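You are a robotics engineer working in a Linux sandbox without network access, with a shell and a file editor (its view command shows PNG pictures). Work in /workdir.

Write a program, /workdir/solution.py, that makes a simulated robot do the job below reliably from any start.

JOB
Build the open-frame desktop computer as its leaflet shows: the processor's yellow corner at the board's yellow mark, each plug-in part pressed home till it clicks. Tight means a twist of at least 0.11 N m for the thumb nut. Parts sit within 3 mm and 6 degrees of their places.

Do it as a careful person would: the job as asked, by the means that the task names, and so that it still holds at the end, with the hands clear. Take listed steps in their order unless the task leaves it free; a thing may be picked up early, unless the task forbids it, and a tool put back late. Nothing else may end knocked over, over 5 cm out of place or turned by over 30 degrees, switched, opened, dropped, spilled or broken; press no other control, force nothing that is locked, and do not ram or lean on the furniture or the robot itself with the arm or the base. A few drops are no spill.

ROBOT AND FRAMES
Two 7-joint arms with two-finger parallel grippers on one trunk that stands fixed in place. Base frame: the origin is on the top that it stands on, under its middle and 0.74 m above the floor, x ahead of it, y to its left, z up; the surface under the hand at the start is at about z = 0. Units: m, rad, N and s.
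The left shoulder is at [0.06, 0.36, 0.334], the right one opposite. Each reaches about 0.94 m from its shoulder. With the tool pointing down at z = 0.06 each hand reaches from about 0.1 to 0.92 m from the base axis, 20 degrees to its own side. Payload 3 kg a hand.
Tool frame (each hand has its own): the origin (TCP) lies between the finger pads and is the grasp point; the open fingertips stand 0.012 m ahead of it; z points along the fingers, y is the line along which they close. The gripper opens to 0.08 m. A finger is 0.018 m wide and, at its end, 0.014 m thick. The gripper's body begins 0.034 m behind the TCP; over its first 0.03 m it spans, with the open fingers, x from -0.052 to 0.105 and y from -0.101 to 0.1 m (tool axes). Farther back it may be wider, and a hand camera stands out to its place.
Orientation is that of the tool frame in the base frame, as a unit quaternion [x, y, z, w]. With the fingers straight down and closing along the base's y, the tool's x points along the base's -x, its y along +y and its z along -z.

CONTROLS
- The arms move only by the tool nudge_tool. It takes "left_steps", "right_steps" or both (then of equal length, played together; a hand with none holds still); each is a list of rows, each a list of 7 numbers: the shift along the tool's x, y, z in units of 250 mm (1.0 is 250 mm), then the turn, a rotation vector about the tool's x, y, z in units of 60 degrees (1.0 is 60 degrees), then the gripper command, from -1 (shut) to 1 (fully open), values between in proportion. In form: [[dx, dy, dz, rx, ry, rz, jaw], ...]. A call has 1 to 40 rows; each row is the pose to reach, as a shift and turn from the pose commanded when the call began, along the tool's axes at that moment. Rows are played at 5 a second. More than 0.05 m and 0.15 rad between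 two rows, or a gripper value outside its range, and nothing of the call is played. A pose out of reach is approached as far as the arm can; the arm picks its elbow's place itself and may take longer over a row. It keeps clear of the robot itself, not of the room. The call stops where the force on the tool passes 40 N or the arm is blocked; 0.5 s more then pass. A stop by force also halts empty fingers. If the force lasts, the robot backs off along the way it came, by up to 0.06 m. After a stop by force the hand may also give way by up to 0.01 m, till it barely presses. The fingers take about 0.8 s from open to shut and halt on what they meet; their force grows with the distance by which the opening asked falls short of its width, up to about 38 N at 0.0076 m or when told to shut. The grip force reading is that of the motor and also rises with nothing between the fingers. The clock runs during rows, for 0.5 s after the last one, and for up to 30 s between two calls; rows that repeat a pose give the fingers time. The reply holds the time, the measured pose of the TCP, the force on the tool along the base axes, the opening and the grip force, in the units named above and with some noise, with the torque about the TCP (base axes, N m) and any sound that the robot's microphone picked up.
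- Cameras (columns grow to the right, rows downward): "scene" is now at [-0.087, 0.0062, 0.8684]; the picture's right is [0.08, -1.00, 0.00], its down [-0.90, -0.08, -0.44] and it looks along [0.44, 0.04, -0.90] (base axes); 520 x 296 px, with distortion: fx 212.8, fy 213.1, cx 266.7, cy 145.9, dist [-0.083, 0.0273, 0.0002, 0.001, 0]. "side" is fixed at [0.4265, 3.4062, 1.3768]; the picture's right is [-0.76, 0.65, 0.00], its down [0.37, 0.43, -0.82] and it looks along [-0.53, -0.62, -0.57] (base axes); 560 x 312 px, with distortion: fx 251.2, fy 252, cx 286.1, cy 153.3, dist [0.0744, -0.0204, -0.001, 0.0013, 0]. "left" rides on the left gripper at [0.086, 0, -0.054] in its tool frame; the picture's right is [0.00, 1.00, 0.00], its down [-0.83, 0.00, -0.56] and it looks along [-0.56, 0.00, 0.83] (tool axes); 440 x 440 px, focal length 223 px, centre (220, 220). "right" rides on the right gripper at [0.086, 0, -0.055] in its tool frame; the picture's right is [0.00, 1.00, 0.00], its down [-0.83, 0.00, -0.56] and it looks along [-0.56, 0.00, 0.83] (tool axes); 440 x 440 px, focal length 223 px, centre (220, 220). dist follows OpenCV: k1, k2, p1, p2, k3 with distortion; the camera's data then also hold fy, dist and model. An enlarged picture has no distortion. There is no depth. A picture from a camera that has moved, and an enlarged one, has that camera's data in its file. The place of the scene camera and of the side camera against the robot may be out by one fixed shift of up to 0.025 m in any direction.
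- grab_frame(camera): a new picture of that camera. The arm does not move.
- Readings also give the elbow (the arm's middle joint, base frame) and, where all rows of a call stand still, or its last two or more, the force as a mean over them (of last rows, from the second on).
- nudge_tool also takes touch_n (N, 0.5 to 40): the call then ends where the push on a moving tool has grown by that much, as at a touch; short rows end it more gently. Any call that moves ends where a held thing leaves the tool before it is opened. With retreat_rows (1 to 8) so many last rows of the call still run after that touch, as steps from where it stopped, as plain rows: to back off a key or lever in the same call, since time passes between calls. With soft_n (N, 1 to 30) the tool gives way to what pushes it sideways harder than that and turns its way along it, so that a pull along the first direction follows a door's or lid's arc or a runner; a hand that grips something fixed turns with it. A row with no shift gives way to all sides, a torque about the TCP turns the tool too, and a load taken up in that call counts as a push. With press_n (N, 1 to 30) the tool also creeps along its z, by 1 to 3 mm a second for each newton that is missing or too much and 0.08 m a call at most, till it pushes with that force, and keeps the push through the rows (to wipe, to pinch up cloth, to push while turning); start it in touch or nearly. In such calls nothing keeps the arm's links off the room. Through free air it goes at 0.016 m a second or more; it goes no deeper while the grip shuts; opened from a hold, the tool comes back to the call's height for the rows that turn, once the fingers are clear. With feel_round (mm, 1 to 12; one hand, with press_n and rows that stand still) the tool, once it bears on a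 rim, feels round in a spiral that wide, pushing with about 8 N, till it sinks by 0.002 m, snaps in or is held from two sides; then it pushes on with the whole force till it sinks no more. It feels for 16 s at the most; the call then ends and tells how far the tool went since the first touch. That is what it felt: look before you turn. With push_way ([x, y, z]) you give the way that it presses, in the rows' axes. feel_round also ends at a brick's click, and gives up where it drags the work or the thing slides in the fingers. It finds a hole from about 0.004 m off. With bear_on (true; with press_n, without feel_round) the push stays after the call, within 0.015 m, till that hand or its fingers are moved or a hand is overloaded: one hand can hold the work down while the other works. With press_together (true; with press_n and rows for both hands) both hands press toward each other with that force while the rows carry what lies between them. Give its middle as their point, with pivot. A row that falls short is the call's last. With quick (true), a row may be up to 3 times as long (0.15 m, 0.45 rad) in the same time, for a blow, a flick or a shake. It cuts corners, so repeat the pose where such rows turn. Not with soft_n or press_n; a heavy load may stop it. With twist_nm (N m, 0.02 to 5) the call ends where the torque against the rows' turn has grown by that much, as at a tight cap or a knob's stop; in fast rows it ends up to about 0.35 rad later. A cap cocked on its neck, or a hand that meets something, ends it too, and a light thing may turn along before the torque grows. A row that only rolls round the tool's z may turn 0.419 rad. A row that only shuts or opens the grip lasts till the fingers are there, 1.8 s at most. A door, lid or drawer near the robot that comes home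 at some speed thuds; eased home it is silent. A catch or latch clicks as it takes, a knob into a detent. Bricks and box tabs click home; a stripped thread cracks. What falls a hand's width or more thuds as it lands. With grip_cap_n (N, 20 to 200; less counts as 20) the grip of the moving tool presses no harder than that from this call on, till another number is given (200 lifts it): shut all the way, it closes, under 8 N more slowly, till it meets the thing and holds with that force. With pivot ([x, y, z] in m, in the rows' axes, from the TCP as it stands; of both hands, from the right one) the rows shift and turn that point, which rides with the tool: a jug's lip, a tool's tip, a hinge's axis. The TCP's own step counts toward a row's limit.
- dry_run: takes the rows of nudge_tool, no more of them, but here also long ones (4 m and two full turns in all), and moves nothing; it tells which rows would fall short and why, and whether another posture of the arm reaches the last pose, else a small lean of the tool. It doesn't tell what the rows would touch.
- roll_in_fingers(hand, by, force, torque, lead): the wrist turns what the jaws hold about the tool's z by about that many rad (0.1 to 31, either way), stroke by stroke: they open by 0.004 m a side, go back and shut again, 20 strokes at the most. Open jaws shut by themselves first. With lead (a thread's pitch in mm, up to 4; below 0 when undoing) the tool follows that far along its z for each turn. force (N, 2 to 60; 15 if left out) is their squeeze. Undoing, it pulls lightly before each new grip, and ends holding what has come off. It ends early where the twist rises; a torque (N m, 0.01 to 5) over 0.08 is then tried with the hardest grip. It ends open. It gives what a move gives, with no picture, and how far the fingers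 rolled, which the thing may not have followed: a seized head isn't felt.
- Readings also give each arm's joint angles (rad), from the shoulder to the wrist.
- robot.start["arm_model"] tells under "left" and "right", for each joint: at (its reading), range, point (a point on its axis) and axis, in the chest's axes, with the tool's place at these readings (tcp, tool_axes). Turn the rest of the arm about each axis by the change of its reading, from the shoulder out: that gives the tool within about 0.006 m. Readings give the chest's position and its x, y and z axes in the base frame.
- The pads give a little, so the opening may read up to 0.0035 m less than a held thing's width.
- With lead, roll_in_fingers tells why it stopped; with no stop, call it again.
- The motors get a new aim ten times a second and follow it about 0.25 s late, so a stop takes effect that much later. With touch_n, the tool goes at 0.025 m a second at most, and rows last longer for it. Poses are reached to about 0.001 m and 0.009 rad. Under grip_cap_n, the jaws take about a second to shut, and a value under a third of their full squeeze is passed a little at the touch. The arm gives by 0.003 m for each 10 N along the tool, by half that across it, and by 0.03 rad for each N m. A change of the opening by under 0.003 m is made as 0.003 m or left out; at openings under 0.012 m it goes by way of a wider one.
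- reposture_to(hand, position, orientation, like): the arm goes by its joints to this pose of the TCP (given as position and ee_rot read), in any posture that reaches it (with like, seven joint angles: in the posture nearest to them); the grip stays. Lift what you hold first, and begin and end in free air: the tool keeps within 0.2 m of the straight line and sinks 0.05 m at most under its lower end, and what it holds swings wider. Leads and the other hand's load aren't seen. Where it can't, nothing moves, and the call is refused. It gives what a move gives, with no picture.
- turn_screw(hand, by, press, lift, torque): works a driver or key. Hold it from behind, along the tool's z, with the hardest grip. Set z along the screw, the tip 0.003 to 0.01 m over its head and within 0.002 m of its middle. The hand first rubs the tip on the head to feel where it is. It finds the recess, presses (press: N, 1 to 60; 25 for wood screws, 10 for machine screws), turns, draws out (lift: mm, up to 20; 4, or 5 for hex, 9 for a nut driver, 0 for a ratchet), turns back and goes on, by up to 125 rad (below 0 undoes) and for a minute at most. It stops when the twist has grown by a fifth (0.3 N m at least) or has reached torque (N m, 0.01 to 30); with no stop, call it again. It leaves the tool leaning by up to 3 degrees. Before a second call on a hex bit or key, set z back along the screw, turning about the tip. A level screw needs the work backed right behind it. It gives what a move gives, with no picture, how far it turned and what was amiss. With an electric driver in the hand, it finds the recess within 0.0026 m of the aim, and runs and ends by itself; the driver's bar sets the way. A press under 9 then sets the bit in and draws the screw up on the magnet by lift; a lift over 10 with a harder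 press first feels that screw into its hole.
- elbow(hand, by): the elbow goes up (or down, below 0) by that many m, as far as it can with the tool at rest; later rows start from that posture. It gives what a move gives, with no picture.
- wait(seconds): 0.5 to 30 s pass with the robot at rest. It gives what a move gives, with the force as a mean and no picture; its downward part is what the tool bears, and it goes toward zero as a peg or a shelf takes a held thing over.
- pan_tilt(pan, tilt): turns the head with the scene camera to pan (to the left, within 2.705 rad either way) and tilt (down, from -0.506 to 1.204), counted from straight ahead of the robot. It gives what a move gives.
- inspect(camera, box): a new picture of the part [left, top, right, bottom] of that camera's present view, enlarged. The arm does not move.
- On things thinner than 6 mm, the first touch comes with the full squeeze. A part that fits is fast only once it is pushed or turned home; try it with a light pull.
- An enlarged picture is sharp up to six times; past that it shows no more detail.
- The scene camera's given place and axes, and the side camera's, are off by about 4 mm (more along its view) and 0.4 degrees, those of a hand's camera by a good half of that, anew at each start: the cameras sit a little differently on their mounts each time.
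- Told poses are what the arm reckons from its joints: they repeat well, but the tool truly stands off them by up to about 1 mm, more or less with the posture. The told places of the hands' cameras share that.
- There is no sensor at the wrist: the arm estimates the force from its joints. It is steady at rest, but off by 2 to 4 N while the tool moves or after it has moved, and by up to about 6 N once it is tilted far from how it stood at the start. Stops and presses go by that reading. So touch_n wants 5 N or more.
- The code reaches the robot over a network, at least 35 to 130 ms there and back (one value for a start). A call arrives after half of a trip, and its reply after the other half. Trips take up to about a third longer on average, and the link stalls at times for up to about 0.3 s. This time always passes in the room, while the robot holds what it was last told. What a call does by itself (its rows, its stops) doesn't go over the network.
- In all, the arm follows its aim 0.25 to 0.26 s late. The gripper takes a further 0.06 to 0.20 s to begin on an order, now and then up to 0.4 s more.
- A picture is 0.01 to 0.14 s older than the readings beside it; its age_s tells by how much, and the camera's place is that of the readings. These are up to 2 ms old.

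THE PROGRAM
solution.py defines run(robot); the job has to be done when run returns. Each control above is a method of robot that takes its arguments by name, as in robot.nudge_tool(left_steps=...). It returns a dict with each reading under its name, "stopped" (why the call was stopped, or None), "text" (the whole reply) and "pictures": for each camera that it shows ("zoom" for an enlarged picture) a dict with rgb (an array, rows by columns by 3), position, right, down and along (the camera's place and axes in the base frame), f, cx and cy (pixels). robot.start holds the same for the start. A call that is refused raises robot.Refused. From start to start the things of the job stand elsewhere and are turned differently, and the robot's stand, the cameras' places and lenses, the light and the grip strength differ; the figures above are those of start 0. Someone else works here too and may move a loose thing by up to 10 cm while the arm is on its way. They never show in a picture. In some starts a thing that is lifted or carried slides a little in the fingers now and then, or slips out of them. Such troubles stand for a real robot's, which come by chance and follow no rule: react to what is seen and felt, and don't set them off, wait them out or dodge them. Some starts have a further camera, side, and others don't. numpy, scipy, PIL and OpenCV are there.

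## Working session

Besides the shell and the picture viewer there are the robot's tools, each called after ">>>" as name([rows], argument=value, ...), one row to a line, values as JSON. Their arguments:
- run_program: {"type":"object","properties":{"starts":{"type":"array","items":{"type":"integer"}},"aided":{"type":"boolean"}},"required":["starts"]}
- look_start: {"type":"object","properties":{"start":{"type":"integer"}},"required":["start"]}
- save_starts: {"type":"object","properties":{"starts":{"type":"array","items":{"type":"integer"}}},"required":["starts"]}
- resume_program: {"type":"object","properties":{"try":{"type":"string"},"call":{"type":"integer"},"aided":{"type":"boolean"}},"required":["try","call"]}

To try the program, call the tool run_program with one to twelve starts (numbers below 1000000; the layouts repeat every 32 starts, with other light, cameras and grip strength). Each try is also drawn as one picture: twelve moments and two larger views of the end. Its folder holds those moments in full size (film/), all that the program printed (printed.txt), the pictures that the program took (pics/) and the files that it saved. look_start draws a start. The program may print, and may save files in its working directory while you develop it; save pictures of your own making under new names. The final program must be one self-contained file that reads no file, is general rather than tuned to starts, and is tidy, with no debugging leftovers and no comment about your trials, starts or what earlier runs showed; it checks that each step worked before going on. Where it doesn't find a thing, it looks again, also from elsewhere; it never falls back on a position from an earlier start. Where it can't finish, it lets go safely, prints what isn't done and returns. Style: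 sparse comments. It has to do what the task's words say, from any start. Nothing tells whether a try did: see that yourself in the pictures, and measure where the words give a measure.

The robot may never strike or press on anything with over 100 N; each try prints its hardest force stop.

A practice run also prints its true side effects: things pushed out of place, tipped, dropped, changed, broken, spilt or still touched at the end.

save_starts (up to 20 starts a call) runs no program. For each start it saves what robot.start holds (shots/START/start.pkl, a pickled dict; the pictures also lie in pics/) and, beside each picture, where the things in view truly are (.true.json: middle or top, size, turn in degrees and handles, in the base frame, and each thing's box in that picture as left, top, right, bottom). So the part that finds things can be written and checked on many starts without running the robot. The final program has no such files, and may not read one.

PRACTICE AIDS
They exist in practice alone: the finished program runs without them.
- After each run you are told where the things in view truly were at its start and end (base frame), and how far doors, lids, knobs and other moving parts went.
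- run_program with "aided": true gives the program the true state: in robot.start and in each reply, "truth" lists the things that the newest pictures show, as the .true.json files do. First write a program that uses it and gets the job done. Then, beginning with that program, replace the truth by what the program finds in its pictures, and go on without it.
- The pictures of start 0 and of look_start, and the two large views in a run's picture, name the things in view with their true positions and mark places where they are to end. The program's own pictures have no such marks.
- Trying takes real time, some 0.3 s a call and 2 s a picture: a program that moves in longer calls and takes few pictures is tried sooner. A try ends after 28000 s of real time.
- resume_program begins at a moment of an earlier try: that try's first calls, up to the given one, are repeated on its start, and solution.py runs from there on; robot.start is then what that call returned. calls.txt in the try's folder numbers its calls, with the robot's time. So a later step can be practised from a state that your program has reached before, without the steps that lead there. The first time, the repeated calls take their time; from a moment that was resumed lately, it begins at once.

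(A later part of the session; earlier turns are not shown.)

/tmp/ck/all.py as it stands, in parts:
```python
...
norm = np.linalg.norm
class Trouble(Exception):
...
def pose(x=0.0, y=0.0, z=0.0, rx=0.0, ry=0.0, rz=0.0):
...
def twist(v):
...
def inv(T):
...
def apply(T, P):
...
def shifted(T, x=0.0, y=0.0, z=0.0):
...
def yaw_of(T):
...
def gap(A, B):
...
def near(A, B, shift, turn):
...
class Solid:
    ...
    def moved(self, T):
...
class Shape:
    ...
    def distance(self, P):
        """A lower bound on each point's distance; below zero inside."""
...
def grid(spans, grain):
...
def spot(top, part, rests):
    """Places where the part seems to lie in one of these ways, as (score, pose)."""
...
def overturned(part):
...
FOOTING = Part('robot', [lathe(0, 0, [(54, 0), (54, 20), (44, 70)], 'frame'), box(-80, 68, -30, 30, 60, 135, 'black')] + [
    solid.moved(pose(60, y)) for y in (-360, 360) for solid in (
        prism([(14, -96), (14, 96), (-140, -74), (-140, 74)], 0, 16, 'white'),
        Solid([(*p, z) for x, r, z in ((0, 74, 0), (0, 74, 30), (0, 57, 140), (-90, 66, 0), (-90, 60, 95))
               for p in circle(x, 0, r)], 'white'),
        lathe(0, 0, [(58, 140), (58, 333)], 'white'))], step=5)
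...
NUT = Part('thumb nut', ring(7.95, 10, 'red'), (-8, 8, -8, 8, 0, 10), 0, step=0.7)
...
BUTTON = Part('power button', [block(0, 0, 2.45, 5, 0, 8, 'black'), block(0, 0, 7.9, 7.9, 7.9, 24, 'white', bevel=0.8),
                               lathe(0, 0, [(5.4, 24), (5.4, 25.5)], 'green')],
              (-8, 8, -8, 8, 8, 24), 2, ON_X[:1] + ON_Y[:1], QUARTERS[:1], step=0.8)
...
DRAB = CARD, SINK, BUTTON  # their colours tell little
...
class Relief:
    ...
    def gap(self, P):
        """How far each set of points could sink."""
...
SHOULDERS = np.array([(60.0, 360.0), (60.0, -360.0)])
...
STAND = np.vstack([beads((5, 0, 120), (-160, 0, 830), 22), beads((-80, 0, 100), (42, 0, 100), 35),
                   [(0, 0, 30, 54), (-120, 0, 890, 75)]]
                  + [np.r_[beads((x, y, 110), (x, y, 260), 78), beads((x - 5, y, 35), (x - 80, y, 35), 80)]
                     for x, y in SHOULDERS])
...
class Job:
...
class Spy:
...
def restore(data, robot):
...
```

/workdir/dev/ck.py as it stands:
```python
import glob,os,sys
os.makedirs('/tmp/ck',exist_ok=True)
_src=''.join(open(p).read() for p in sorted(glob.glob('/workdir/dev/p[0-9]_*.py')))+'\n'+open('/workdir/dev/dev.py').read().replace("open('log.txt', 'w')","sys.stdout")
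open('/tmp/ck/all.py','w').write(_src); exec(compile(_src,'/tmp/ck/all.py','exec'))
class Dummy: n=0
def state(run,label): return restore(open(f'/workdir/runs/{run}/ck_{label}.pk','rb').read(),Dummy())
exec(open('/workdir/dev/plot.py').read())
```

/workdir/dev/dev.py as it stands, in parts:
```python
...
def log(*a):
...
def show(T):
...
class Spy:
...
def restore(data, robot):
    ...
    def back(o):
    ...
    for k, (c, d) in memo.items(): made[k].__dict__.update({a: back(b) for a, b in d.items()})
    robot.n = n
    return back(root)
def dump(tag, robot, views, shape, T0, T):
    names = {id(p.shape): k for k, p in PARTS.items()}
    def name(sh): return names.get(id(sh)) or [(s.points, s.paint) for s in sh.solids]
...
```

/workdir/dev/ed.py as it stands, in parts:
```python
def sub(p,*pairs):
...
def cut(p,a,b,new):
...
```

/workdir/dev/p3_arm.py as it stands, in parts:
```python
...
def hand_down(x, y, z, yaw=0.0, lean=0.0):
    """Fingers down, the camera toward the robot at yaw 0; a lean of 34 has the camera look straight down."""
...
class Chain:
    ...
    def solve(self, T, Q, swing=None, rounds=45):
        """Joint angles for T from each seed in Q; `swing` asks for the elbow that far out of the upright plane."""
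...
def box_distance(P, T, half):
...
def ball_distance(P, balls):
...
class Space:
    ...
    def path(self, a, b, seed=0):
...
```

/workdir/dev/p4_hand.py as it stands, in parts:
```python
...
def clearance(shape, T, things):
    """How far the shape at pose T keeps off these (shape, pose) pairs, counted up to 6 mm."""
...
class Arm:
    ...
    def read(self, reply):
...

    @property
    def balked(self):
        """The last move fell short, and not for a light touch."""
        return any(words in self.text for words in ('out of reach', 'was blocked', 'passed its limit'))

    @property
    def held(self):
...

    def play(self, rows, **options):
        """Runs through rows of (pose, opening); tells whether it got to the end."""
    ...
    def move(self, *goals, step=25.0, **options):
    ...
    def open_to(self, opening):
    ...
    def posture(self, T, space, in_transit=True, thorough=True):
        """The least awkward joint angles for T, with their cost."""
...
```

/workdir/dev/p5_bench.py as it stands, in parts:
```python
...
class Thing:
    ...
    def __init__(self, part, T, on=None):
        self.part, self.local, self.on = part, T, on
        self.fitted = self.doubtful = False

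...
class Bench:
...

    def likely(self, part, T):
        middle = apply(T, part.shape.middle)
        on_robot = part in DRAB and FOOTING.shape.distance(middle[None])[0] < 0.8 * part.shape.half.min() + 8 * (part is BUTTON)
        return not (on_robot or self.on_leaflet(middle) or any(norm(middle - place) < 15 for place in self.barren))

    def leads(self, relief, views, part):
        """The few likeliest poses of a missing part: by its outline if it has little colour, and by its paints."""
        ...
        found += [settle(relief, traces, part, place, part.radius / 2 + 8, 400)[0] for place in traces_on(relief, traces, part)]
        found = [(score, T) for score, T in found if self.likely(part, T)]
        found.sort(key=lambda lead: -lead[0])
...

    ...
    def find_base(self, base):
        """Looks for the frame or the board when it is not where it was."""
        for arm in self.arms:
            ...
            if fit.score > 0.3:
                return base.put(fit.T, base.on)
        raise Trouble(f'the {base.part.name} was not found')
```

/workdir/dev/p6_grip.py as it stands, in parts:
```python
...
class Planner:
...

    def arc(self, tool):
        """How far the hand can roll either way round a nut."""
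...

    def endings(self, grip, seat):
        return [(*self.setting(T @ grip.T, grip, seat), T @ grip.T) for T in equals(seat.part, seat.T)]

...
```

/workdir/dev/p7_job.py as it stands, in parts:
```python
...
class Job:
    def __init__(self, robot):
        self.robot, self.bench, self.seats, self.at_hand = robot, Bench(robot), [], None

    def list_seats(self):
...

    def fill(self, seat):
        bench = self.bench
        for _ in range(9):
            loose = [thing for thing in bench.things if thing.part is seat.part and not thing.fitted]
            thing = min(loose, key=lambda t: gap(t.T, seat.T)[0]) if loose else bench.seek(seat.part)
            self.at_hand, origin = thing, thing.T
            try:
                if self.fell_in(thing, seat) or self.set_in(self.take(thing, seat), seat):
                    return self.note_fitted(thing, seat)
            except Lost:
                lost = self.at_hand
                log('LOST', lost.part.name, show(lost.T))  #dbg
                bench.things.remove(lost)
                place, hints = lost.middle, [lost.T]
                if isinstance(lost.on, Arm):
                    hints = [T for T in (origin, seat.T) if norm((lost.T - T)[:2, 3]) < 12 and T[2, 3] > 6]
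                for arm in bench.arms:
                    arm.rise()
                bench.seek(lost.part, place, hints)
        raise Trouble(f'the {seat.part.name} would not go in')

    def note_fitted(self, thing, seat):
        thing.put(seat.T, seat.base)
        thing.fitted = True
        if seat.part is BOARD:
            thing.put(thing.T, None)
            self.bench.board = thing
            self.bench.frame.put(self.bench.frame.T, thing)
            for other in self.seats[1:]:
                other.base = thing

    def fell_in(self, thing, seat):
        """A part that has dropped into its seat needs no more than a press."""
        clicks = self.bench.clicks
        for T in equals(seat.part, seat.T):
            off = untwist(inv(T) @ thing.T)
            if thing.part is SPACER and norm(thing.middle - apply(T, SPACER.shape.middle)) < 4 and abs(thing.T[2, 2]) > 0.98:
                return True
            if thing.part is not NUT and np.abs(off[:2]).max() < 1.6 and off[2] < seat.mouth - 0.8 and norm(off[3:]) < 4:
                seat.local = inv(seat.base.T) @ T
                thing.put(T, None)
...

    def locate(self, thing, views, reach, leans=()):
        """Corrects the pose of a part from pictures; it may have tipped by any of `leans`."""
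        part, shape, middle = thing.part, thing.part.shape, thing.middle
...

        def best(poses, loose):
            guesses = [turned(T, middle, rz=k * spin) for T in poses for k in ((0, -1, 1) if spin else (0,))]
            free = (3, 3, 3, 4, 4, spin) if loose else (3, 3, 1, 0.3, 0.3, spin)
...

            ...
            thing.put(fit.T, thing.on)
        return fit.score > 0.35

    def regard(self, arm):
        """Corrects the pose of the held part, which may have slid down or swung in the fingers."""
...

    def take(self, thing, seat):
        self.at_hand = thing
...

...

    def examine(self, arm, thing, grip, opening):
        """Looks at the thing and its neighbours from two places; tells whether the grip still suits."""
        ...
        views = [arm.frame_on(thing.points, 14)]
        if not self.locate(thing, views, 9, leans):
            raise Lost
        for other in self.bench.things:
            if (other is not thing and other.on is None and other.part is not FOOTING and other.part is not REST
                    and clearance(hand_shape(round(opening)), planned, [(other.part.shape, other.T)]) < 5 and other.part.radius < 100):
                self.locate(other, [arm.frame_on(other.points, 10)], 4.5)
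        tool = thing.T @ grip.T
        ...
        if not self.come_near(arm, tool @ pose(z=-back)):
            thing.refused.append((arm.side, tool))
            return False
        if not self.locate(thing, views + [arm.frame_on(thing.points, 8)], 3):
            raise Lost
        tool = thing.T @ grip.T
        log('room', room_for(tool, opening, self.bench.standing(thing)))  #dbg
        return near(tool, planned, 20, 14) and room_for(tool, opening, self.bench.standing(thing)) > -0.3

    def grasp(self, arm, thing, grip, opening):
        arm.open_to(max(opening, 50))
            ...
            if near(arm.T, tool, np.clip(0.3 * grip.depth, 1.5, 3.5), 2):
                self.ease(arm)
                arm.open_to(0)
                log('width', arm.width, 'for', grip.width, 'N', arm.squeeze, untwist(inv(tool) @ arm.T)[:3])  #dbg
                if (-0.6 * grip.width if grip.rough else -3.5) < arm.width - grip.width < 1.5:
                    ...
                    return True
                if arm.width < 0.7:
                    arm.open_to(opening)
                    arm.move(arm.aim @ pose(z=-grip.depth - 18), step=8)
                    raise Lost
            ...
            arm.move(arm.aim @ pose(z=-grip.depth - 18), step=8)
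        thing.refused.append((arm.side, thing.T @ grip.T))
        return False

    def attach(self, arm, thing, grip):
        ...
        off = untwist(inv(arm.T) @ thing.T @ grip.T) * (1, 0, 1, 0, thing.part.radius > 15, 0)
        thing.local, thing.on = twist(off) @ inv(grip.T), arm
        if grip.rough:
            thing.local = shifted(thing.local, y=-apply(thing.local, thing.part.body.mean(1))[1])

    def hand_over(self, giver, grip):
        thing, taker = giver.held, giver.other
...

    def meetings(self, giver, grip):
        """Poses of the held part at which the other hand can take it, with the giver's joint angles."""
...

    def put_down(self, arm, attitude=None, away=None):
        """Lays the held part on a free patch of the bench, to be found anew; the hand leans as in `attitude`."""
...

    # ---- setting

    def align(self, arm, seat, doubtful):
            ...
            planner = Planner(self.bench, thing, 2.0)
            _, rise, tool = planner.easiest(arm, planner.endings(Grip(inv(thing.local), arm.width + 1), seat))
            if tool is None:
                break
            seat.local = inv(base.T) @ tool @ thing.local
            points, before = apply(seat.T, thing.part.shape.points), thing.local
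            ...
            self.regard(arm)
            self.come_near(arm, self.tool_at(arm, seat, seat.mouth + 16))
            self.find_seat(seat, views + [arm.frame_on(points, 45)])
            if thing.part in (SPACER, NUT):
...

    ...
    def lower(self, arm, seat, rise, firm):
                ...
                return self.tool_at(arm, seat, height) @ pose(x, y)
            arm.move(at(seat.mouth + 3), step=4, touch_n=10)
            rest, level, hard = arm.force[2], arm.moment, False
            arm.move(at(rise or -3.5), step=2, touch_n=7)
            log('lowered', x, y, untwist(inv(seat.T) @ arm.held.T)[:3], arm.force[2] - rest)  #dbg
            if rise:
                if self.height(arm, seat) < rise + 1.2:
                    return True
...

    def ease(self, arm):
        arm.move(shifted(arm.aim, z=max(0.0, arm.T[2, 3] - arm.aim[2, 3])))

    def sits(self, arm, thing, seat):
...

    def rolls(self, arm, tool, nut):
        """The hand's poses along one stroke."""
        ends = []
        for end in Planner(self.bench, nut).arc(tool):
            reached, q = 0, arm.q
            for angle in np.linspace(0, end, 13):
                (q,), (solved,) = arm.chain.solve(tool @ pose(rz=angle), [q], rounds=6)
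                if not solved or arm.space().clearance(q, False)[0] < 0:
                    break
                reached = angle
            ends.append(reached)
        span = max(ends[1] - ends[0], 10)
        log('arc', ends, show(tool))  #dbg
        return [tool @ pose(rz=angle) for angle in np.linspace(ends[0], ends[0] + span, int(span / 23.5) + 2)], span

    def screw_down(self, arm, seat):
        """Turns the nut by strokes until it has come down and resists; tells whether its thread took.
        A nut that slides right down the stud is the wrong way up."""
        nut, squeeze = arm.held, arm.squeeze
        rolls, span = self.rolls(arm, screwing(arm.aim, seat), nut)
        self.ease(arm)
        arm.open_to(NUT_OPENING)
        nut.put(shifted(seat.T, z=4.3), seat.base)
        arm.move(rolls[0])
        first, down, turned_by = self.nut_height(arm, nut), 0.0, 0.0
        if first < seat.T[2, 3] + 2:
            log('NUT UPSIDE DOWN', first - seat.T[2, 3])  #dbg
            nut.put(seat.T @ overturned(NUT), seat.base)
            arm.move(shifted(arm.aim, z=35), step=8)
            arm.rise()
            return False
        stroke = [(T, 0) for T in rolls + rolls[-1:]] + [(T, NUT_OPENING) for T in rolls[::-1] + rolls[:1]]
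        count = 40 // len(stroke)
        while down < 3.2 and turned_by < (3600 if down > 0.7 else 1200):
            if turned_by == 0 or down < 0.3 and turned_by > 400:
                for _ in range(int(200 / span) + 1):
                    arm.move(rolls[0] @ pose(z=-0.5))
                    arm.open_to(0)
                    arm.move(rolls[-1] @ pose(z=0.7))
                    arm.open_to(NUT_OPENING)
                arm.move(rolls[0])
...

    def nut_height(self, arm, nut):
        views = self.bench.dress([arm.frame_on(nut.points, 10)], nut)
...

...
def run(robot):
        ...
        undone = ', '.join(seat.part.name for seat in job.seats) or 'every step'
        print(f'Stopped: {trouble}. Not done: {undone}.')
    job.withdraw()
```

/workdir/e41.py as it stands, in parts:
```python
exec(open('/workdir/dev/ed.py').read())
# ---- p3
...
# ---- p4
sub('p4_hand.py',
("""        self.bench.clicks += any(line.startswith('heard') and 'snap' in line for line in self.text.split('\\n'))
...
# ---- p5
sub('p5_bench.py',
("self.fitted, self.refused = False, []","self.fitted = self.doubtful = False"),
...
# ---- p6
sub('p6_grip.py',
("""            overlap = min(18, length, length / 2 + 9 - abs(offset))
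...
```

```bash
cd /workdir && cat > e42.py <<'EOF'
exec(open('/workdir/dev/ed.py').read())
cut('p5_bench.py',"    def likely(self, part, T):","    def leads(",'''    def likely(self, part, T):
        middle = apply(T, part.shape.middle)
        on_robot = part in DRAB and FOOTING.shape.distance(middle[None])[0] < 0.8 * part.shape.half.min() + 8 * (part is BUTTON)
        return 0.0 if on_robot or self.on_leaflet(middle) else 0.8 ** sum(norm(middle - place) < 20 for place in self.barren)

''')
sub('p5_bench.py',("found = [(score, T) for score, T in found if self.likely(part, T)]","found = [(score * self.likely(part, T) ** 3, T) for score, T in found]"),
("self.fitted = self.doubtful = False","self.fitted, self.doubtful, self.origin = False, False, T"))
cut('p6_grip.py',"    def arc(self, tool):","    def endings(",'''    def arc(self, tool, aside=0.0):
        """How far the hand can roll either way round a nut that sits `aside` from the middle of its pads."""
        def free(angle):
            key = round(yaw_of(tool @ pose(rz=angle)) / 2), aside
            if key not in self.rooms:
                self.rooms[key] = room_for(tool @ pose(rz=angle) @ pose(aside), NUT_OPENING, self.things)
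            return self.rooms[key] > 0.5
        return np.array([way * len(list(itertools.takewhile(free, way * np.arange(1, 25)))) for way in (-2, 2)])

''')
sub('p7_job.py',("""        self.robot, self.bench, self.seats, self.at_hand = robot, Bench(robot), [], None
""","""        self.robot, self.bench, self.seats, self.doubts = robot, Bench(robot), [], []
        self.at_hand, self.missing, self.moves = None, None, 0
"""))
cut('p7_job.py',"    def fill(self, seat):","    def note_fitted(",'''    def fill(self, seat):
        bench, troubles = self.bench, 0
        bench.refused, bench.barren, self.moves = [], [], 0
        for _ in range(14):
            try:
                self.recover()
                loose = [thing for thing in bench.things if thing.part is seat.part and not thing.fitted]
                self.at_hand = thing = min(loose, key=lambda t: gap(t.T, seat.T)[0]) if loose else bench.seek(seat.part)
                if self.fell_in(thing, seat) or self.set_in(self.take(thing, seat), seat):
                    return self.note_fitted(thing, seat)
            except Lost:
                self.write_off(seat)
            except Trouble as trouble:  #dbg
                log('TROUBLE', trouble)  #dbg
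                troubles += 1  #dbg
                if troubles > 2:  #dbg
                    raise  #dbg
                bench.refused = []  #dbg
                if not any(arm.held for arm in bench.arms):  #dbg
                    self.write_off(seat)  #dbg
            except Trouble:
                troubles += 1
                if troubles > 2:
                    raise
                bench.refused = []
                if not any(arm.held for arm in bench.arms):
                    self.write_off(seat)
        raise Trouble(f'the {seat.part.name} would not go in')

    def write_off(self, seat):
        """Forgets where the part at hand is, and notes where to look for it."""
        lost = self.at_hand
        if lost in self.bench.things and not lost.fitted:
            log('LOST', lost.part.name, show(lost.T))  #dbg
            self.bench.things.remove(lost)
            hints = [lost.T]
            if isinstance(lost.on, Arm):
                hints = [T for T in (lost.origin, seat.T) if norm((lost.T - T)[:2, 3]) < 12 and T[2, 3] > 6]
            elif lost.doubtful:
                self.bench.barren.append(lost.middle)
            self.missing = lost.part, lost.middle, hints

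    def recover(self):
        for arm in self.bench.arms:
            if arm.held:
                self.put_down(arm)
        if self.missing:
            for arm in self.bench.arms:
                arm.rise()
            self.bench.seek(*self.missing)
            self.missing = None

''')
cut('p7_job.py',"    def take(self, thing, seat):","    def examine(",'''    def plan(self, thing, seat, attempt):
        """Direct, by way of the other hand, or first to a roomier place, whichever is easiest."""
        planner = Planner(self.bench, thing)
        plan, least = planner.direct(seat), planner.least(seat, *self.bench.arms)
        if plan.cost > least + 8:
            plan = min(plan, planner.relayed(seat), key=lambda option: option.cost)
        excess = plan.cost - least - 5.5 * (plan.second is not None)
        allowed = 5 + 6 * self.moves + 8 * (thing.on is not None) - 3 * max(0, attempt - 2)
        if excess > allowed:
            rough = planner.rough()
            log('excess', excess, allowed, 'rough', rough.cost)  #dbg
            plan = rough if rough.cost + allowed - 3 < excess else plan
        return plan

    def take(self, thing, seat):
        self.at_hand = thing
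        for attempt in range(9):
            plan = self.plan(thing, seat, attempt)
            if plan.arm is None:
                break
            arm, grip = plan.arm, plan.grip
            log('plan', thing.part.name, plan.cost, arm.side, 'grip', show(grip.T), 'depth', grip.depth, 'open', plan.opening, show(plan.tool), plan.second and show(plan.second.T))  #dbg
            thing.put(plan.tool @ inv(grip.T), thing.on)
            if self.grasp(arm, thing, grip, plan.opening):
                arm.move(shifted(arm.aim, z=30), touch_n=25)
                arm.rise()
                if grip.rough:
                    self.moves += 1
                    self.put_down(arm)
                self.regard(arm)
                return arm if plan.second is None else self.hand_over(arm, seat)
        if seat is self.seats[0] and not thing.doubtful:
            self.make_room(thing)
        raise Trouble(f'no grip on the {thing.part.name}')

    def make_room(self, thing):
        """Lays aside the loose part that keeps the hand from the thing."""
        loose = [other for other in self.bench.things if other is not thing and other.part.body is not None and not other.fitted]
        loose.sort(key=lambda other: other.part.shape.distance(apply(inv(other.T), thing.points)).min())
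        self.bench.refused = []
        for other in loose[:3]:
            if Planner(self.bench, thing, without=[other]).rough().arm:
                log('MAKE ROOM', other.part.name)  #dbg
                self.put_down(self.take(other, next(seat for seat in self.seats[::-1] if seat.part is other.part)), thing)

''')
sub('p7_job.py',
("""        if not self.locate(thing, views, 9, leans):
            raise Lost
        for other""","""        if not self.locate(thing, views, 9, leans):
            if thing.on is self.bench.holder and self.bench.find_base(thing.on) > 4:
                return False
            raise Lost
        thing.doubtful = False
        for other"""),
("""            thing.refused.append((arm.side, tool))
            return False
        if not self.locate(thing, views + ""","""            self.bench.refused.append((arm, tool))
            return False
        if not self.locate(thing, views + """),
("""        log('room', room_for(tool, opening, self.bench.standing(thing)))  #dbg
""","""        log('room', room_for(tool, opening, self.bench.standing(thing)))  #dbg
        if thing.on is arm.other and between(arm.other.grip, grip) < -1:
            return False
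"""),
("""                if arm.width < 0.7:
                    arm.open_to(opening)
""","""                if arm.width < 0.7 and thing.on is not arm.other:
                    self.bench.refused.append((arm, tool))
                    arm.open_to(opening)
"""),
("        thing.refused.append((arm.side, thing.T @ grip.T))\n","        self.bench.refused.append((arm, thing.T @ grip.T))\n"),
("""        thing.local, thing.on = twist(off) @ inv(grip.T), arm
""","""        thing.origin, arm.attitude = (thing.origin, arm.home) if thing.on is arm.other else (thing.T, arm.aim)
        thing.local, thing.on = twist(off) @ inv(grip.T), arm
"""))
cut('p7_job.py',"    def hand_over(self, giver, grip):","    def meetings(",'''    def hand_over(self, giver, seat):
        thing, taker = giver.held, giver.other
        seconds = Planner(self.bench, thing).seconds(seat, taker)
        for attempt in range(4):
            cost, grip = min(((cost + tightness(between(giver.grip, second) + 0.7), second) for cost, second in seconds),
                             key=lambda pair: pair[0], default=(np.inf, None))
            taker.park()
            before, meetings = thing.local, self.meetings(giver, grip) if np.isfinite(cost) else []
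            if not meetings:
                break
            T, q = meetings[attempt % len(meetings)]
            if not giver.go(T @ inv(before), q):
                continue
            self.regard(giver)
            if near(before, thing.local, 15, 10) and between(giver.grip, grip) > -0.7 and self.grasp(taker, thing, grip, grip.width + 10):
                giver.open_to(loosened(giver.width + 2))
                giver.move(giver.aim @ pose(z=-40), step=8)
                giver.glide(giver.aim @ pose(z=-70))
                giver.park()
                self.regard(taker)
                return taker
        taker.park()
        self.put_down(giver)

''')
cut('p7_job.py',"    def put_down(self, arm, attitude=None","    # ---- setting",'''    def put_down(self, arm, away=None):
        """Lays the held part on a free patch of the bench, to be found anew; if it can, as it was picked up."""
        thing, bench = arm.held, self.bench
        log('PUT DOWN', thing.part.name)  #dbg
        bench.use(arm)
        spots = np.r_[300.0, 0, 10] + grid((260, 500, 0), 20)
        free = np.min([box_distance(spots, *b) for b in bench.boxes() + bench.room] + [ball_distance(spots, STAND) - 100], 0)
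        stretch = np.maximum(0, np.abs(norm(spots[:, None, :2] - SHOULDERS, axis=-1) - 490) - 150).sum(1)
        liking = np.minimum(free - thing.part.radius, 70) - norm(spots[:, :2] - arm.T[:2, 3], axis=1) / 20 - stretch / 6
        if away:
            liking += np.minimum(0, norm(spots - away.middle, axis=1) - thing.part.radius - 130)
        opening = min(80, arm.width + 30)
        for attitude in arm.attitude, arm.home:
            tools = (self.laying(arm, attitude, spot, opening) for spot in spots[np.argsort(-liking)[:120:4]])
            for tool in itertools.islice((tool for tool in tools if tool is not None), 4):
                if arm.go(shifted(tool, z=70)):
                    arm.move(shifted(tool, z=20), step=8, touch_n=10)
                    arm.move(shifted(tool, z=-12), step=3, touch_n=6)
                    arm.open_to(opening)
                    thing.put(thing.T, None)
                    arm.move(shifted(arm.aim, z=50), step=10)
                    raise Lost
        raise Trouble(f'no place to lay the {thing.part.name} down')

    def laying(self, arm, attitude, spot, opening):
        """The tool's best pose for laying the held part on that spot."""
        thing, options = arm.held, []
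        planner, shape = Planner(self.bench, thing), thing.part.shape
        for turn in range(0, 360, 30):
            tool = pose(rz=turn) @ attitude
            tool[:3, 3] = spot * (1, 1, 0) - tool[:3, :3] @ apply(thing.local, shape.middle)
            tool[2, 3] -= apply(tool @ thing.local, shape.points)[:, 2].min()
            room = min(room_for(shifted(tool, z=8), opening, planner.things), clearance(shape, tool @ thing.local, planner.things))
            options.append((tightness(room - 4), None, tool))
        cost, _, tool = planner.easiest(arm, options)
        return tool if cost < 7 else None

''')
sub('p7_job.py',
("""            _, rise, tool = planner.easiest(arm, planner.endings(Grip(inv(thing.local), arm.width + 1), seat))
            if tool is None:
                break
""","""            cost, rise, tool = planner.easiest(arm, planner.endings(arm.grip, seat))
            if tool is None or planner.refusals(arm, tool) and cost > planner.least(seat, arm.other) + 2:
                break
"""),
("""                thing.refused.append((arm.side, tool))
                continue
""","""                self.bench.refused.append((arm, tool))
                continue
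"""),
("""            self.come_near(arm, self.tool_at(arm, seat, seat.mouth + 16))
""","""            if not self.come_near(arm, self.tool_at(arm, seat, seat.mouth + 16)):
                self.bench.refused.append((arm, tool))
                continue
"""),
("""        self.ease(arm)
        arm.open_to(loosened(arm.width + 1))
""","""        self.ease(arm, 2.0 * seat.clicks)
        arm.open_to(loosened(arm.width + 1))
"""),
("""            arm.move(at(seat.mouth + 3), step=4, touch_n=10)
            rest, level, hard = arm.force[2], arm.moment, False
            arm.move(at(rise or -3.5), step=2, touch_n=7)
""","""            arm.move(at(seat.mouth + 3), step=4, touch_n=10)
            rest, level, hard = arm.force[2], arm.moment, False
            if arm.balked or not arm.move(at(rise or -3.5), step=2, touch_n=7) and arm.balked and self.height(arm, seat) > seat.mouth - 2.5:
                self.bench.refused.append((arm, at(0)))
                break
"""),
("""    def ease(self, arm):
        arm.move(shifted(arm.aim, z=max(0.0, arm.T[2, 3] - arm.aim[2, 3])))
""","""    def ease(self, arm, short=0.0):
        \"\"\"Takes the push off the hand, all but `short` of the way that the arm has given.\"\"\"
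        arm.move(shifted(arm.aim, z=max(0.0, arm.T[2, 3] - arm.aim[2, 3] - short)))
"""),
("""        if not self.locate(thing, views, 9, leans):
            if thing.on""","""        if not (self.locate(thing, views, 9, leans) or self.locate(thing, views, 12, (), 4)):
            if thing.on"""),
("""    def locate(self, thing, views, reach, leans=()):
        \"\"\"Corrects the pose of a part from pictures; it may have tipped by any of `leans`.\"\"\"""",
"""    def locate(self, thing, views, reach, leans=(), spins=1):
        \"\"\"Corrects the pose of a part from pictures; it may have tipped by any of `leans`.\"\"\""""),
("for T in poses for k in ((0, -1, 1) if spin else (0,))]","for T in poses for k in (range(-spins, spins + 1) if spin else (0,))]"),
("        return fit.score > 0.35\n\n    def regard","        return fit.score > 0.35\n\n    def regard"))
cut('p7_job.py',"    def rolls(self, arm, tool, nut):","    def nut_height(",'''    def rolls(self, arm, tool, nut):
        """The hand's poses along one stroke, and its angle. In a short stroke the fingers may slip on the nut's flats
        before it is tight; holding it off the pads' middle makes room for a longer one."""
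        planner, space, limits, options = Planner(self.bench, nut), arm.space(), [], []
        least = min(0.0, space.clearance(arm.q, False)[0] - 3)
        for way in -4, 4:
            reached, q = 0, arm.q
            for angle in way * np.arange(1, 15):
                (q,), (solved,) = arm.chain.solve(tool @ pose(rz=angle), [q], rounds=6)
                if not solved or space.clearance(q, False)[0] < least:
                    break
                reached = angle
            limits.append(reached)
        for aside, start in itertools.product((0, -2, 2, -4, 4), (0, -6, 6)):
            low, high = np.clip(start + planner.arc(tool @ pose(rz=start), aside), *limits)
            options.append((min(high - low, 46) - abs(aside) - abs(start) / 10, aside, low, max(high - low, 10)))
        _, aside, low, span = max(options)
        log('arc', aside, low, span, limits, show(tool))  #dbg
        angles = np.linspace(low, low + span, int(span / (8.4 if aside else 23.5)) + 2)
        return [tool @ pose(rz=angle) @ pose(aside) for angle in angles], span

    def screw_down(self, arm, seat):
        """Turns the nut by strokes until it resists and comes down no farther; tells whether its thread took.
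        A nut that slides right down the stud is the wrong way up."""
        nut, squeeze = arm.held, arm.squeeze
        rolls, span = self.rolls(arm, screwing(arm.aim, seat), nut)
        self.ease(arm)
        arm.open_to(NUT_OPENING)
        nut.put(shifted(seat.T, z=4.3), seat.base)
        arm.move(rolls[0])
        first, down, turned_by = self.nut_height(arm, nut), 0.0, 0.0
        if first < seat.T[2, 3] + 2:
            log('NUT UPSIDE DOWN', first - seat.T[2, 3])  #dbg
            nut.put(seat.T @ overturned(NUT), seat.base)
            turned_by = np.inf
        while down < 3.2 and turned_by < (3600 if down > 0.7 else 1200):
            if turned_by == 0 or down < 0.3 and turned_by > 400:
                for _ in range(int(200 / span) + 1):
                    arm.move(rolls[0] @ pose(z=-0.5))
                    arm.open_to(0)
                    arm.move(rolls[-1] @ pose(z=0.7))
                    arm.open_to(NUT_OPENING)
                arm.move(rolls[0])
            turned_by += self.strokes(arm, rolls, span, 150)
            down = first - self.nut_height(arm, nut)
            log('strokes', turned_by, down)  #dbg
        if down > 0.7 and not any(self.tighten(arm, nut, rolls, span, squeeze) for _ in range(4)):
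            self.doubts.append('a thumb nut did not come tight')
        log('nut end', first - self.nut_height(arm, nut), first - seat.T[2, 3], 'N', squeeze, 't', self.robot.t)  #dbg
        arm.move(shifted(arm.aim, z=35), step=8)
        arm.rise()
        return down > 0.7

    def strokes(self, arm, rolls, span, angle):
        """Turns by at least that angle, and tells by how much."""
        stroke = [(T, 0) for T in rolls + rolls[-1:]] + [(T, NUT_OPENING) for T in rolls[::-1] + rolls[:1]]
        count = 40 // len(stroke)
        calls = int(np.ceil(angle / (count * span)))
        for _ in range(calls):
            if not arm.play(stroke * count):
                arm.open_to(NUT_OPENING)
                arm.move(rolls[0])
        return calls * count * span

    def tighten(self, arm, nut, rolls, span, squeeze):
        """Turns until the nut resists, then on with the fingers slipping; tells whether it stood fast meanwhile."""
        stops = []
        while len(stops) * span < 700 and sum(stops[-5:]) < 3:
            arm.open_to(0)
            stops.append(not arm.move(rolls[-1], twist_nm=0.007 * squeeze))
            arm.open_to(NUT_OPENING)
            arm.move(rolls[0])
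        before = self.nut_height(arm, nut)
        self.strokes(arm, rolls, span, 400)
        sunk = before - self.nut_height(arm, nut)
        log('tighten', ''.join('.X'[s] for s in stops), sunk)  #dbg
        return sum(stops[-5:]) >= 3 and sunk < 0.35

''')
sub('p7_job.py',("""        print(f'Stopped: {trouble}. Not done: {undone}.')
""","""        print(f'Stopped: {trouble}. Not done: {undone}.')
    for doubt in job.doubts:
        print(f'Not done: {doubt}.')
"""))
sub('p4_hand.py',("""    @property
    def load(self):""","""    @property
    def grip(self):
        return Grip(inv(self.held.local), self.width + 1)

    @property
    def load(self):"""))
sub('p5_bench.py',('''        """Looks for the frame or the board when it is not where it was."""''','''        """Looks for the frame, the board or the holder when it is not where it was; tells how far it has moved."""'''),
("""                return base.put(fit.T, base.on)
""","""                moved = sum(gap(base.T, fit.T))
                base.put(fit.T, base.on)
                return moved
"""))
sub('dev.py',("""    robot.n = n
    return back(root)""","""    robot.n = n
    for o in made.values():
        for a, v in dict(Bench=dict(refused=[], barren=[], sweeps=1), Job=dict(doubts=[], missing=None, moves=0), Thing=dict(doubtful=False, origin=np.eye(4)), Arm=dict(attitude=hand_down(0, 0, 0))).get(type(o).__name__, {}).items(): o.__dict__.setdefault(a, v)
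    return back(root)"""))
EOF
python3 e42.py; grep -n "\.refused" dev/p*.py | grep -v "bench.refused\|self.refused"; grep -n "refused\|hand_over\|put_down\|sweep\|at_hand\|fill" dev/m7.py; python3 mk.py dev m1.py; cat > t41.py <<'EOF'
import sys,time; sys.path.insert(0,'/workdir/dev')
exec(open('/workdir/dev/ck.py').read())
for run in ('036_start14','036_start12'):
  for label in (15,14,13,12):
    job=state(run,label); b=job.bench; seat=job.seats[0]
    nut=min([t for t in b.things if t.part is NUT and not t.fitted],key=lambda t:gap(t.T,seat.T)[0])
    for arm in b.arms:
        pl=Planner(b,nut); cost,g=pl.seconds(seat,arm)[0] if pl.seconds(seat,arm) else (np.inf,None)
        if g is None: print(arm.side,'none'); continue
        c,_,tool=pl.easiest(arm,pl.endings(g,seat)); q0=arm.q; arm.other.q=arm.other.posture(arm.other.home,arm.other.space(hands=False))[1]
        arm.q=arm.posture(tool,arm.space(),False)[1]; t0=time.time(); print(run,label,arm.side,round(cost,1),end=' '); job.rolls(arm,screwing(tool,seat),nut); arm.q=q0
EOF
OMP_NUM_THREADS=1 python3 t41.py
```

```text
64:            try: job.fill(seat)
036_start14 15 left 5.8 arc 4 -26 42 [np.int64(-56), np.int64(56)] 275.0,107.3,42.4,180.0,0.0,141.2
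036_start14 15 right 5.4 arc 4 -26 42 [np.int64(-56), np.int64(52)] 275.0,107.3,42.4,180.0,0.0,141.2
036_start14 14 left 4.7 arc 2 -44 62 [np.int64(-56), np.int64(56)] 427.6,109.9,46.3,180.0,0.0,1.0
036_start14 14 right 4.5 arc 2 -44 62 [np.int64(-56), np.int64(56)] 427.6,109.9,46.3,180.0,0.0,1.0
036_start14 13 left 3.4 arc 0 -40 60 [np.int64(-56), np.int64(56)] 278.2,-45.0,45.9,-180.0,0.0,-169.1
036_start14 13 right 3.5 arc 0 -40 60 [np.int64(-56), np.int64(56)] 278.2,-45.0,45.9,-180.0,0.0,-169.1
036_start14 12 left 2.9 arc 0 -46 92 [np.int64(-56), np.int64(56)] 429.3,-44.3,46.0,180.0,0.0,120.4
036_start14 12 right 2.9 arc 0 -46 92 [np.int64(-56), np.int64(56)] 429.3,-44.3,46.0,180.0,0.0,120.4
036_start12 15 left 8.5 arc 4 -16 22 [np.int64(-56), np.int64(56)] 148.8,63.5,46.1,180.0,0.0,150.5
036_start12 15 right 9.2 arc -2 -20 20 [np.int64(-56), np.int64(56)] 148.8,63.5,46.1,180.0,0.0,-39.5
036_start12 14 left 5.1 arc 2 -44 62 [np.int64(-56), np.int64(56)] 300.8,65.1,45.1,180.0,0.0,0.3
036_start12 14 right 4.8 arc 2 -44 62 [np.int64(-56), np.int64(56)] 300.8,65.1,45.1,180.0,0.0,0.3
036_start12 13 left 3.8 arc 0 -38 48 [np.int64(-56), np.int64(56)] 149.2,-86.7,45.7,180.0,0.0,0.5
036_start12 13 right 4.1 arc 0 -28 48 [np.int64(-56), np.int64(56)] 149.2,-86.7,45.7,-180.0,0.0,-169.5
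036_start12 12 left 2.8 arc 0 -46 92 [np.int64(-56), np.int64(56)] 301.3,-86.6,45.3,180.0,0.0,120.3
036_start12 12 right 3.2 arc 0 -46 92 [np.int64(-56), np.int64(56)] 301.3,-86.6,45.3,180.0,0.0,120.3
```

```bash
cd /workdir && cat > dev/m9.py <<'EOF'
def nut_truth(robot, arm, seat):
    ts=[t for t in robot.grab_frame(camera=arm.side).get('truth', []) if 'nut' in t['name']]
    t=min(ts,key=lambda t:norm(1000*np.array(t['centre'][:2])-seat.T[:2,3]))
    return t
def experiment(self, arm, seat):
    nut=arm.held; tool=screwing(arm.aim, seat); R=self.robot
    rolls, span = self.rolls(arm, tool, nut); self.ease(arm); arm.open_to(NUT_OPENING); nut.put(shifted(seat.T, z=4.3), seat.base); arm.move(rolls[0])
    for _ in range(int(200 / span) + 1):
        arm.move(rolls[0] @ pose(z=-0.5)); arm.open_to(0); arm.move(rolls[-1] @ pose(z=0.7)); arm.open_to(NUT_OPENING)
    arm.move(rolls[0]); log(nut_truth(R,arm,seat))
    for k in range(20):
        self.strokes(arm,rolls,span,100); t=nut_truth(R,arm,seat); h=self.nut_height(arm,nut)-seat.T[2,3]; log('run',h,t['foot_top_z'],t['yaw'])
        if h<0.75: break
    if len(self.seats)==13:
        for sp,n in (12,26),(20,6),(30,5),(42,5),(58,4):
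            short=[rolls[0]@pose(rz=a) for a in np.linspace(0,sp,int(sp/23.5)+2)]
            stroke=[(T, 0) for T in short + short[-1:]] + [(T, NUT_OPENING) for T in short[::-1] + short[:1]]
            out=[]
            for k in range(n):
                arm.play(stroke*(3 if sp<21 else 1)); out.append(nut_truth(R,arm,seat)['yaw'])
            log('SHORT',sp,np.array(out,float),nut_truth(R,arm,seat)['foot_top_z'])
    else:
        for k in range(13):
            arm.open_to(0); M=[];W=[]
            for a in range(6,61,6):
                arm.play([(rolls[0]@pose(rz=a),0)]*4); M.append(arm.moment[2]); W.append(arm.width)
            arm.open_to(NUT_OPENING); arm.move(rolls[0]); t=nut_truth(R,arm,seat)
            log('RAMP',t['yaw'],t['foot_top_z'],100*np.array(M),np.array(W))
    arm.move(shifted(arm.aim, z=35), step=8); arm.rise(); return True
Job.screw_down=experiment
def run(robot):
    robot=Spy(robot)
    try:
        job=restore(STATE,robot); [a.read(robot.start) for a in job.bench.arms]
        for _ in range(2): job.fill(job.seats[0]); job.seats.pop(0)
    except Exception: log('EXC',traceback.format_exc()); print('EXC')
EOF
python3 mk.py dev m9.py 036_start10 13; grep -a "checkpoint 13" runs/036_start10/log.txt runs/036_start14/log.txt;  python3 mk.py dev m9.py 036_start14 13
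```

```text
try 036_start10 call 1196
runs/036_start10/log.txt:== checkpoint 13 call 1196 t 2031.2 real 2388
runs/036_start14/log.txt:== checkpoint 13 call 751 t 1275.0 real 1710
try 036_start14 call 751
```

>>> resume_program(try="036_start14", call=751, aided=true)

```text
start 14: the program ran to its end; ended at 2100 s after 445 calls; force stops 2, the hardest at 40 N; side effects: none; picture: runs/037_start14/film.png
truly, at the start (base frame, m): open computer frame middle [0.353, 0.032, 0.019], turned -89.0 degrees; main board middle [0.324, 0.317, 0.036], turned -100.0 degrees; brass spacer middle [0.451, 0.327, 0.007], turned -130.0 degrees; brass spacer middle [0.487, 0.09, 0.007], turned -18.0 degrees; processor middle [0.507, 0.186, 0.01], turned 79.0 degrees; thumb nut middle [0.501, 0.268, 0.005], turned -143.0 degrees; thumb nut middle [0.519, 0.333, 0.005], turned -120.0 degrees; memory module middle [0.428, -0.138, 0.026], turned -93.0 degrees; memory module middle [0.425, -0.176, 0.026], turned -93.0 degrees; graphics card middle [0.242, -0.26, 0.014], turned -94.0 degrees; wireless card middle [0.456, -0.313, 0.025], turned -93.0 degrees; power module middle [0.448, -0.222, 0.029], turned -93.0 degrees; power button module middle [0.158, 0.117, 0.008], turned 72.0 degrees; drive module middle [0.547, -0.274, 0.007], turned 81.0 degrees; heat sink middle [0.594, 0.359, 0.02], turned 30.0 degrees; cooling fan middle [0.518, -0.008, 0.007], turned 67.0 degrees
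truly, at the end (base frame, m): open computer frame middle [0.32, 0.055, 0.019], turned -101.0 degrees; main board middle [0.321, 0.054, 0.042], turned -101.0 degrees; thumb nut middle [0.38, -0.034, 0.034], turned -149.0 degrees; thumb nut middle [0.41, 0.115, 0.034], turned 10.0 degrees; thumb nut middle [0.231, -0.005, 0.034], turned -160.0 degrees; memory module middle [0.428, -0.138, 0.026], turned -93.0 degrees; memory module middle [0.425, -0.176, 0.026], turned -93.0 degrees; graphics card middle [0.242, -0.26, 0.014], turned -94.0 degrees; wireless card middle [0.456, -0.313, 0.025], turned -93.0 degrees; boot stick middle [0.408, -0.31, 0.03], turned -93.0 degrees; power module middle [0.448, -0.222, 0.029], turned -93.0 degrees; power button module middle [0.158, 0.117, 0.008], turned 72.0 degrees; drive module middle [0.547, -0.274, 0.007], turned 81.0 degrees; heat sink middle [0.594, 0.359, 0.02], turned 30.0 degrees; cooling fan middle [0.518, -0.008, 0.007], turned 67.0 degrees; card holder middle [0.388, -0.224, 0.01], turned -93.0 degrees
```

```bash
cd /workdir; python3 lg.py 037_start14 'option|regard|push|nut seen|twist_nm' | cut -c1-330
```

```text
plan thumb nut 4.51 left grip 0.0,0.0,14.0,180.0,0.0,180.0 depth 8 open 32.0 519.6,333.1,14.0,-180.0,0.0,180.0 None
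locate thumb nut 0.55 0.35 519.6,333.0,-1.6,0,0.0,-0.0 moved 0,0,-1.7,0,0.0,0.0
locate thumb nut 0.67 0.45 519.1,332.8,0.8,0,-0.1,-0.0 moved -0.5,-0.2,2.5,0,-0.1,0.0
room 3.61
width 14.4 for 16.0 N 34.0 -0.2,0.1,0.2
base 0.13 2.9,-5.7,0.2 356.3,26.0,29.5,-89.4
find base 0.53 321.7,53.7,29.4,0,0.0,-101.6
base 0.52 0.0,0,-0.5 321.6,53.8,28.9,-101.6
base 0.48 0,-0.3,0.3 321.5,53.8,29.2,-101.4
stud 0.84 -0.3,0.7
rise 0.0 depth 8.0
#794 {'touch_n': 7} z 47.0 F -1.2,1.3,6.6 Mz 0.29 w 14.1 stopped in row 6 (left hand): TOUCH (on line)
lowered 0 0 -0.3,-0.1,4.3 3.9
arc 0 -40 60 [np.int64(-56), np.int64(56)] 231.6,-5.0,45.7,180.0,0.0,178.6
{'name': 'thumb nut', 'centre': [0.232, -0.005, 0.037], 'size': [0.016, 0.016, 0.01], 'yaw': 1.0, 'tilt': 0, 'foot_top_z': [0.032, 0.042]}
run 3.02 [0.032, 0.042] 121.0
run 2.47 [0.031, 0.041] -120.0
run 2.02 [0.031, 0.041] 0.0
run 1.94 [0.03, 0.04] 120.0
run 1.25 [0.03, 0.04] -121.0
run 0.74 [0.029, 0.039] 1.0
#850 {} z 45.5 F -0.3,0.8,3.3 Mz 0.3 w 14.7 stopped in row 8 (left hand): the force on the tool passed its limit at 40 N (the readings are from after the stop)
#854 {} z 45.6 F 0.3,1.8,1.8 Mz 0.0 w 14.7 stopped in row 2 (left hand): the force on the tool passed its limit at 40 N (the readings are from after the stop)
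SHORT 12 -41.0,-78.0,-111.0,-143.0,-176.0,173.0,138.0,138.0,100.0,67.0,34.0,0.0,-39.0,-75.0,-111.0,-132.0,-132.0,-133.0,-133.0,-133.0,-133.0,-133.0,-133.0,-133.0,-133.0,-133.0 [0.029, 0.039]
SHORT 20 -139.0,-139.0,-140.0,-140.0,-140.0,-140.0 [0.029, 0.039]
SHORT 30 -146.0,-147.0,-147.0,-147.0,-147.0 [0.029, 0.039]
SHORT 42 -153.0,-156.0,-156.0,-157.0,-157.0 [0.029, 0.039]
SHORT 58 -158.0,-159.0,-159.0,-160.0 [0.029, 0.039]
plan thumb nut 4.34 left grip 0.0,0.0,14.0,180.0,0.0,180.0 depth 8 open 32.0 390.5,462.8,14.0,180.0,0.0,-150.0 None
locate thumb nut 0.58 0.46 391.3,462.9,-1.6,0,0.0,30.0 moved 0.8,0.1,-1.6,0,0.0,-0.0
locate thumb nut 0.65 0.47 391.0,462.4,0.9,0.0,-0.1,30.0 moved -0.3,-0.5,2.5,0.1,-0.1,0.0
room 3.67
width 14.4 for 16.0 N 33.8 0.2,0.0,-0.1
base 0.59 0.4,0.6,-0.3 321.9,54.4,28.9,-101.4
base 0.47 0,0,-0.2 321.8,54.3,28.8,-101.4
stud 0.87 -0.4,0.2
rise 0.0 depth 7.5
#971 {'touch_n': 7} z 48.1 F -0.3,1.2,-1.0 Mz 0.17 w 14.1 stopped in row 4 (left hand): TOUCH (on line)
lowered 0 0 -0.5,0,5.2 -1.5
arc 0 -44 90 [np.int64(-56), np.int64(56)] 380.8,-35.0,45.2,180.0,0.0,108.6
{'name': 'thumb nut', 'centre': [0.38, -0.035, 0.037], 'size': [0.016, 0.016, 0.01], 'yaw': -5.0, 'tilt': 0, 'foot_top_z': [0.032, 0.042]}
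run 3.29 [0.032, 0.042] 84.0
run 2.72 [0.031, 0.041] 174.0
run 2.16 [0.031, 0.041] -96.0
run 1.5 [0.03, 0.04] -6.0
run 0.82 [0.03, 0.04] 83.0
run 0.19 [0.029, 0.039] 173.0
RAMP 114.0 [0.029, 0.039] 11.0,22.0,4.0,0.0,0.0,1.0,13.0,15.0,15.0,25.0 13.8,13.8,13.8,13.8,13.8,13.8,13.8,13.8,13.8,13.8
RAMP 55.0 [0.029, 0.039] 7.0,15.0,4.0,8.0,-2.0,-14.0,5.0,3.0,1.0,12.0 14.7,14.7,14.4,14.4,14.4,14.4,14.4,14.4,14.4,14.4
RAMP -6.0 [0.029, 0.039] 31.0,16.0,20.0,18.0,19.0,13.0,14.0,21.0,14.0,13.0 14.4,14.4,14.4,14.4,14.4,14.4,14.4,14.4,14.4,14.4
RAMP -66.0 [0.029, 0.039] 6.0,19.0,10.0,4.0,4.0,-2.0,2.0,13.0,20.0,23.0 13.8,13.8,13.8,13.8,13.8,13.8,13.8,13.8,13.8,13.8
RAMP -112.0 [0.029, 0.039] 15.0,8.0,12.0,11.0,15.0,-3.0,7.0,2.0,12.0,28.0 14.7,14.4,14.7,14.4,14.4,14.4,14.4,14.4,14.1,13.8
RAMP -140.0 [0.029, 0.039] -17.0,-8.0,-7.0,7.0,1.0,14.0,15.0,34.0,14.0,23.0 14.4,14.1,13.8,13.8,13.8,13.8,13.8,14.1,14.1,14.4
RAMP -143.0 [0.029, 0.039] 29.0,20.0,23.0,5.0,0.0,19.0,23.0,27.0,29.0,39.0 14.1,14.1,14.4,14.7,14.7,14.4,13.8,13.8,14.1,14.4
RAMP -145.0 [0.029, 0.039] 28.0,10.0,3.0,27.0,16.0,16.0,11.0,7.0,21.0,27.0 13.8,14.1,14.4,14.7,14.7,14.4,14.1,13.8,14.1,14.4
RAMP -145.0 [0.029, 0.039] 18.0,25.0,32.0,31.0,22.0,9.0,15.0,16.0,26.0,39.0 13.8,14.1,14.4,14.7,14.7,14.4,14.1,13.8,14.1,14.1
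RAMP -146.0 [0.029, 0.039] 17.0,34.0,38.0,22.0,2.0,13.0,23.0,11.0,28.0,19.0 13.8,14.1,14.4,14.7,14.7,14.4,14.1,13.8,13.8,14.1
RAMP -147.0 [0.029, 0.039] 16.0,25.0,23.0,22.0,24.0,21.0,15.0,9.0,27.0,17.0 13.8,13.8,14.4,14.7,14.7,14.4,14.4,14.1,13.8,14.1
RAMP -148.0 [0.029, 0.039] 13.0,21.0,13.0,30.0,31.0,12.0,7.0,10.0,36.0,38.0 13.8,14.1,14.4,14.4,14.7,14.7,14.4,14.1,13.8,14.1
RAMP -149.0 [0.029, 0.039] 2.0,21.0,22.0,24.0,16.0,10.0,11.0,-1.0,43.0,46.0 13.8,13.8,14.1,14.4,14.7,14.7,14.4,13.8,13.8,14.1
```

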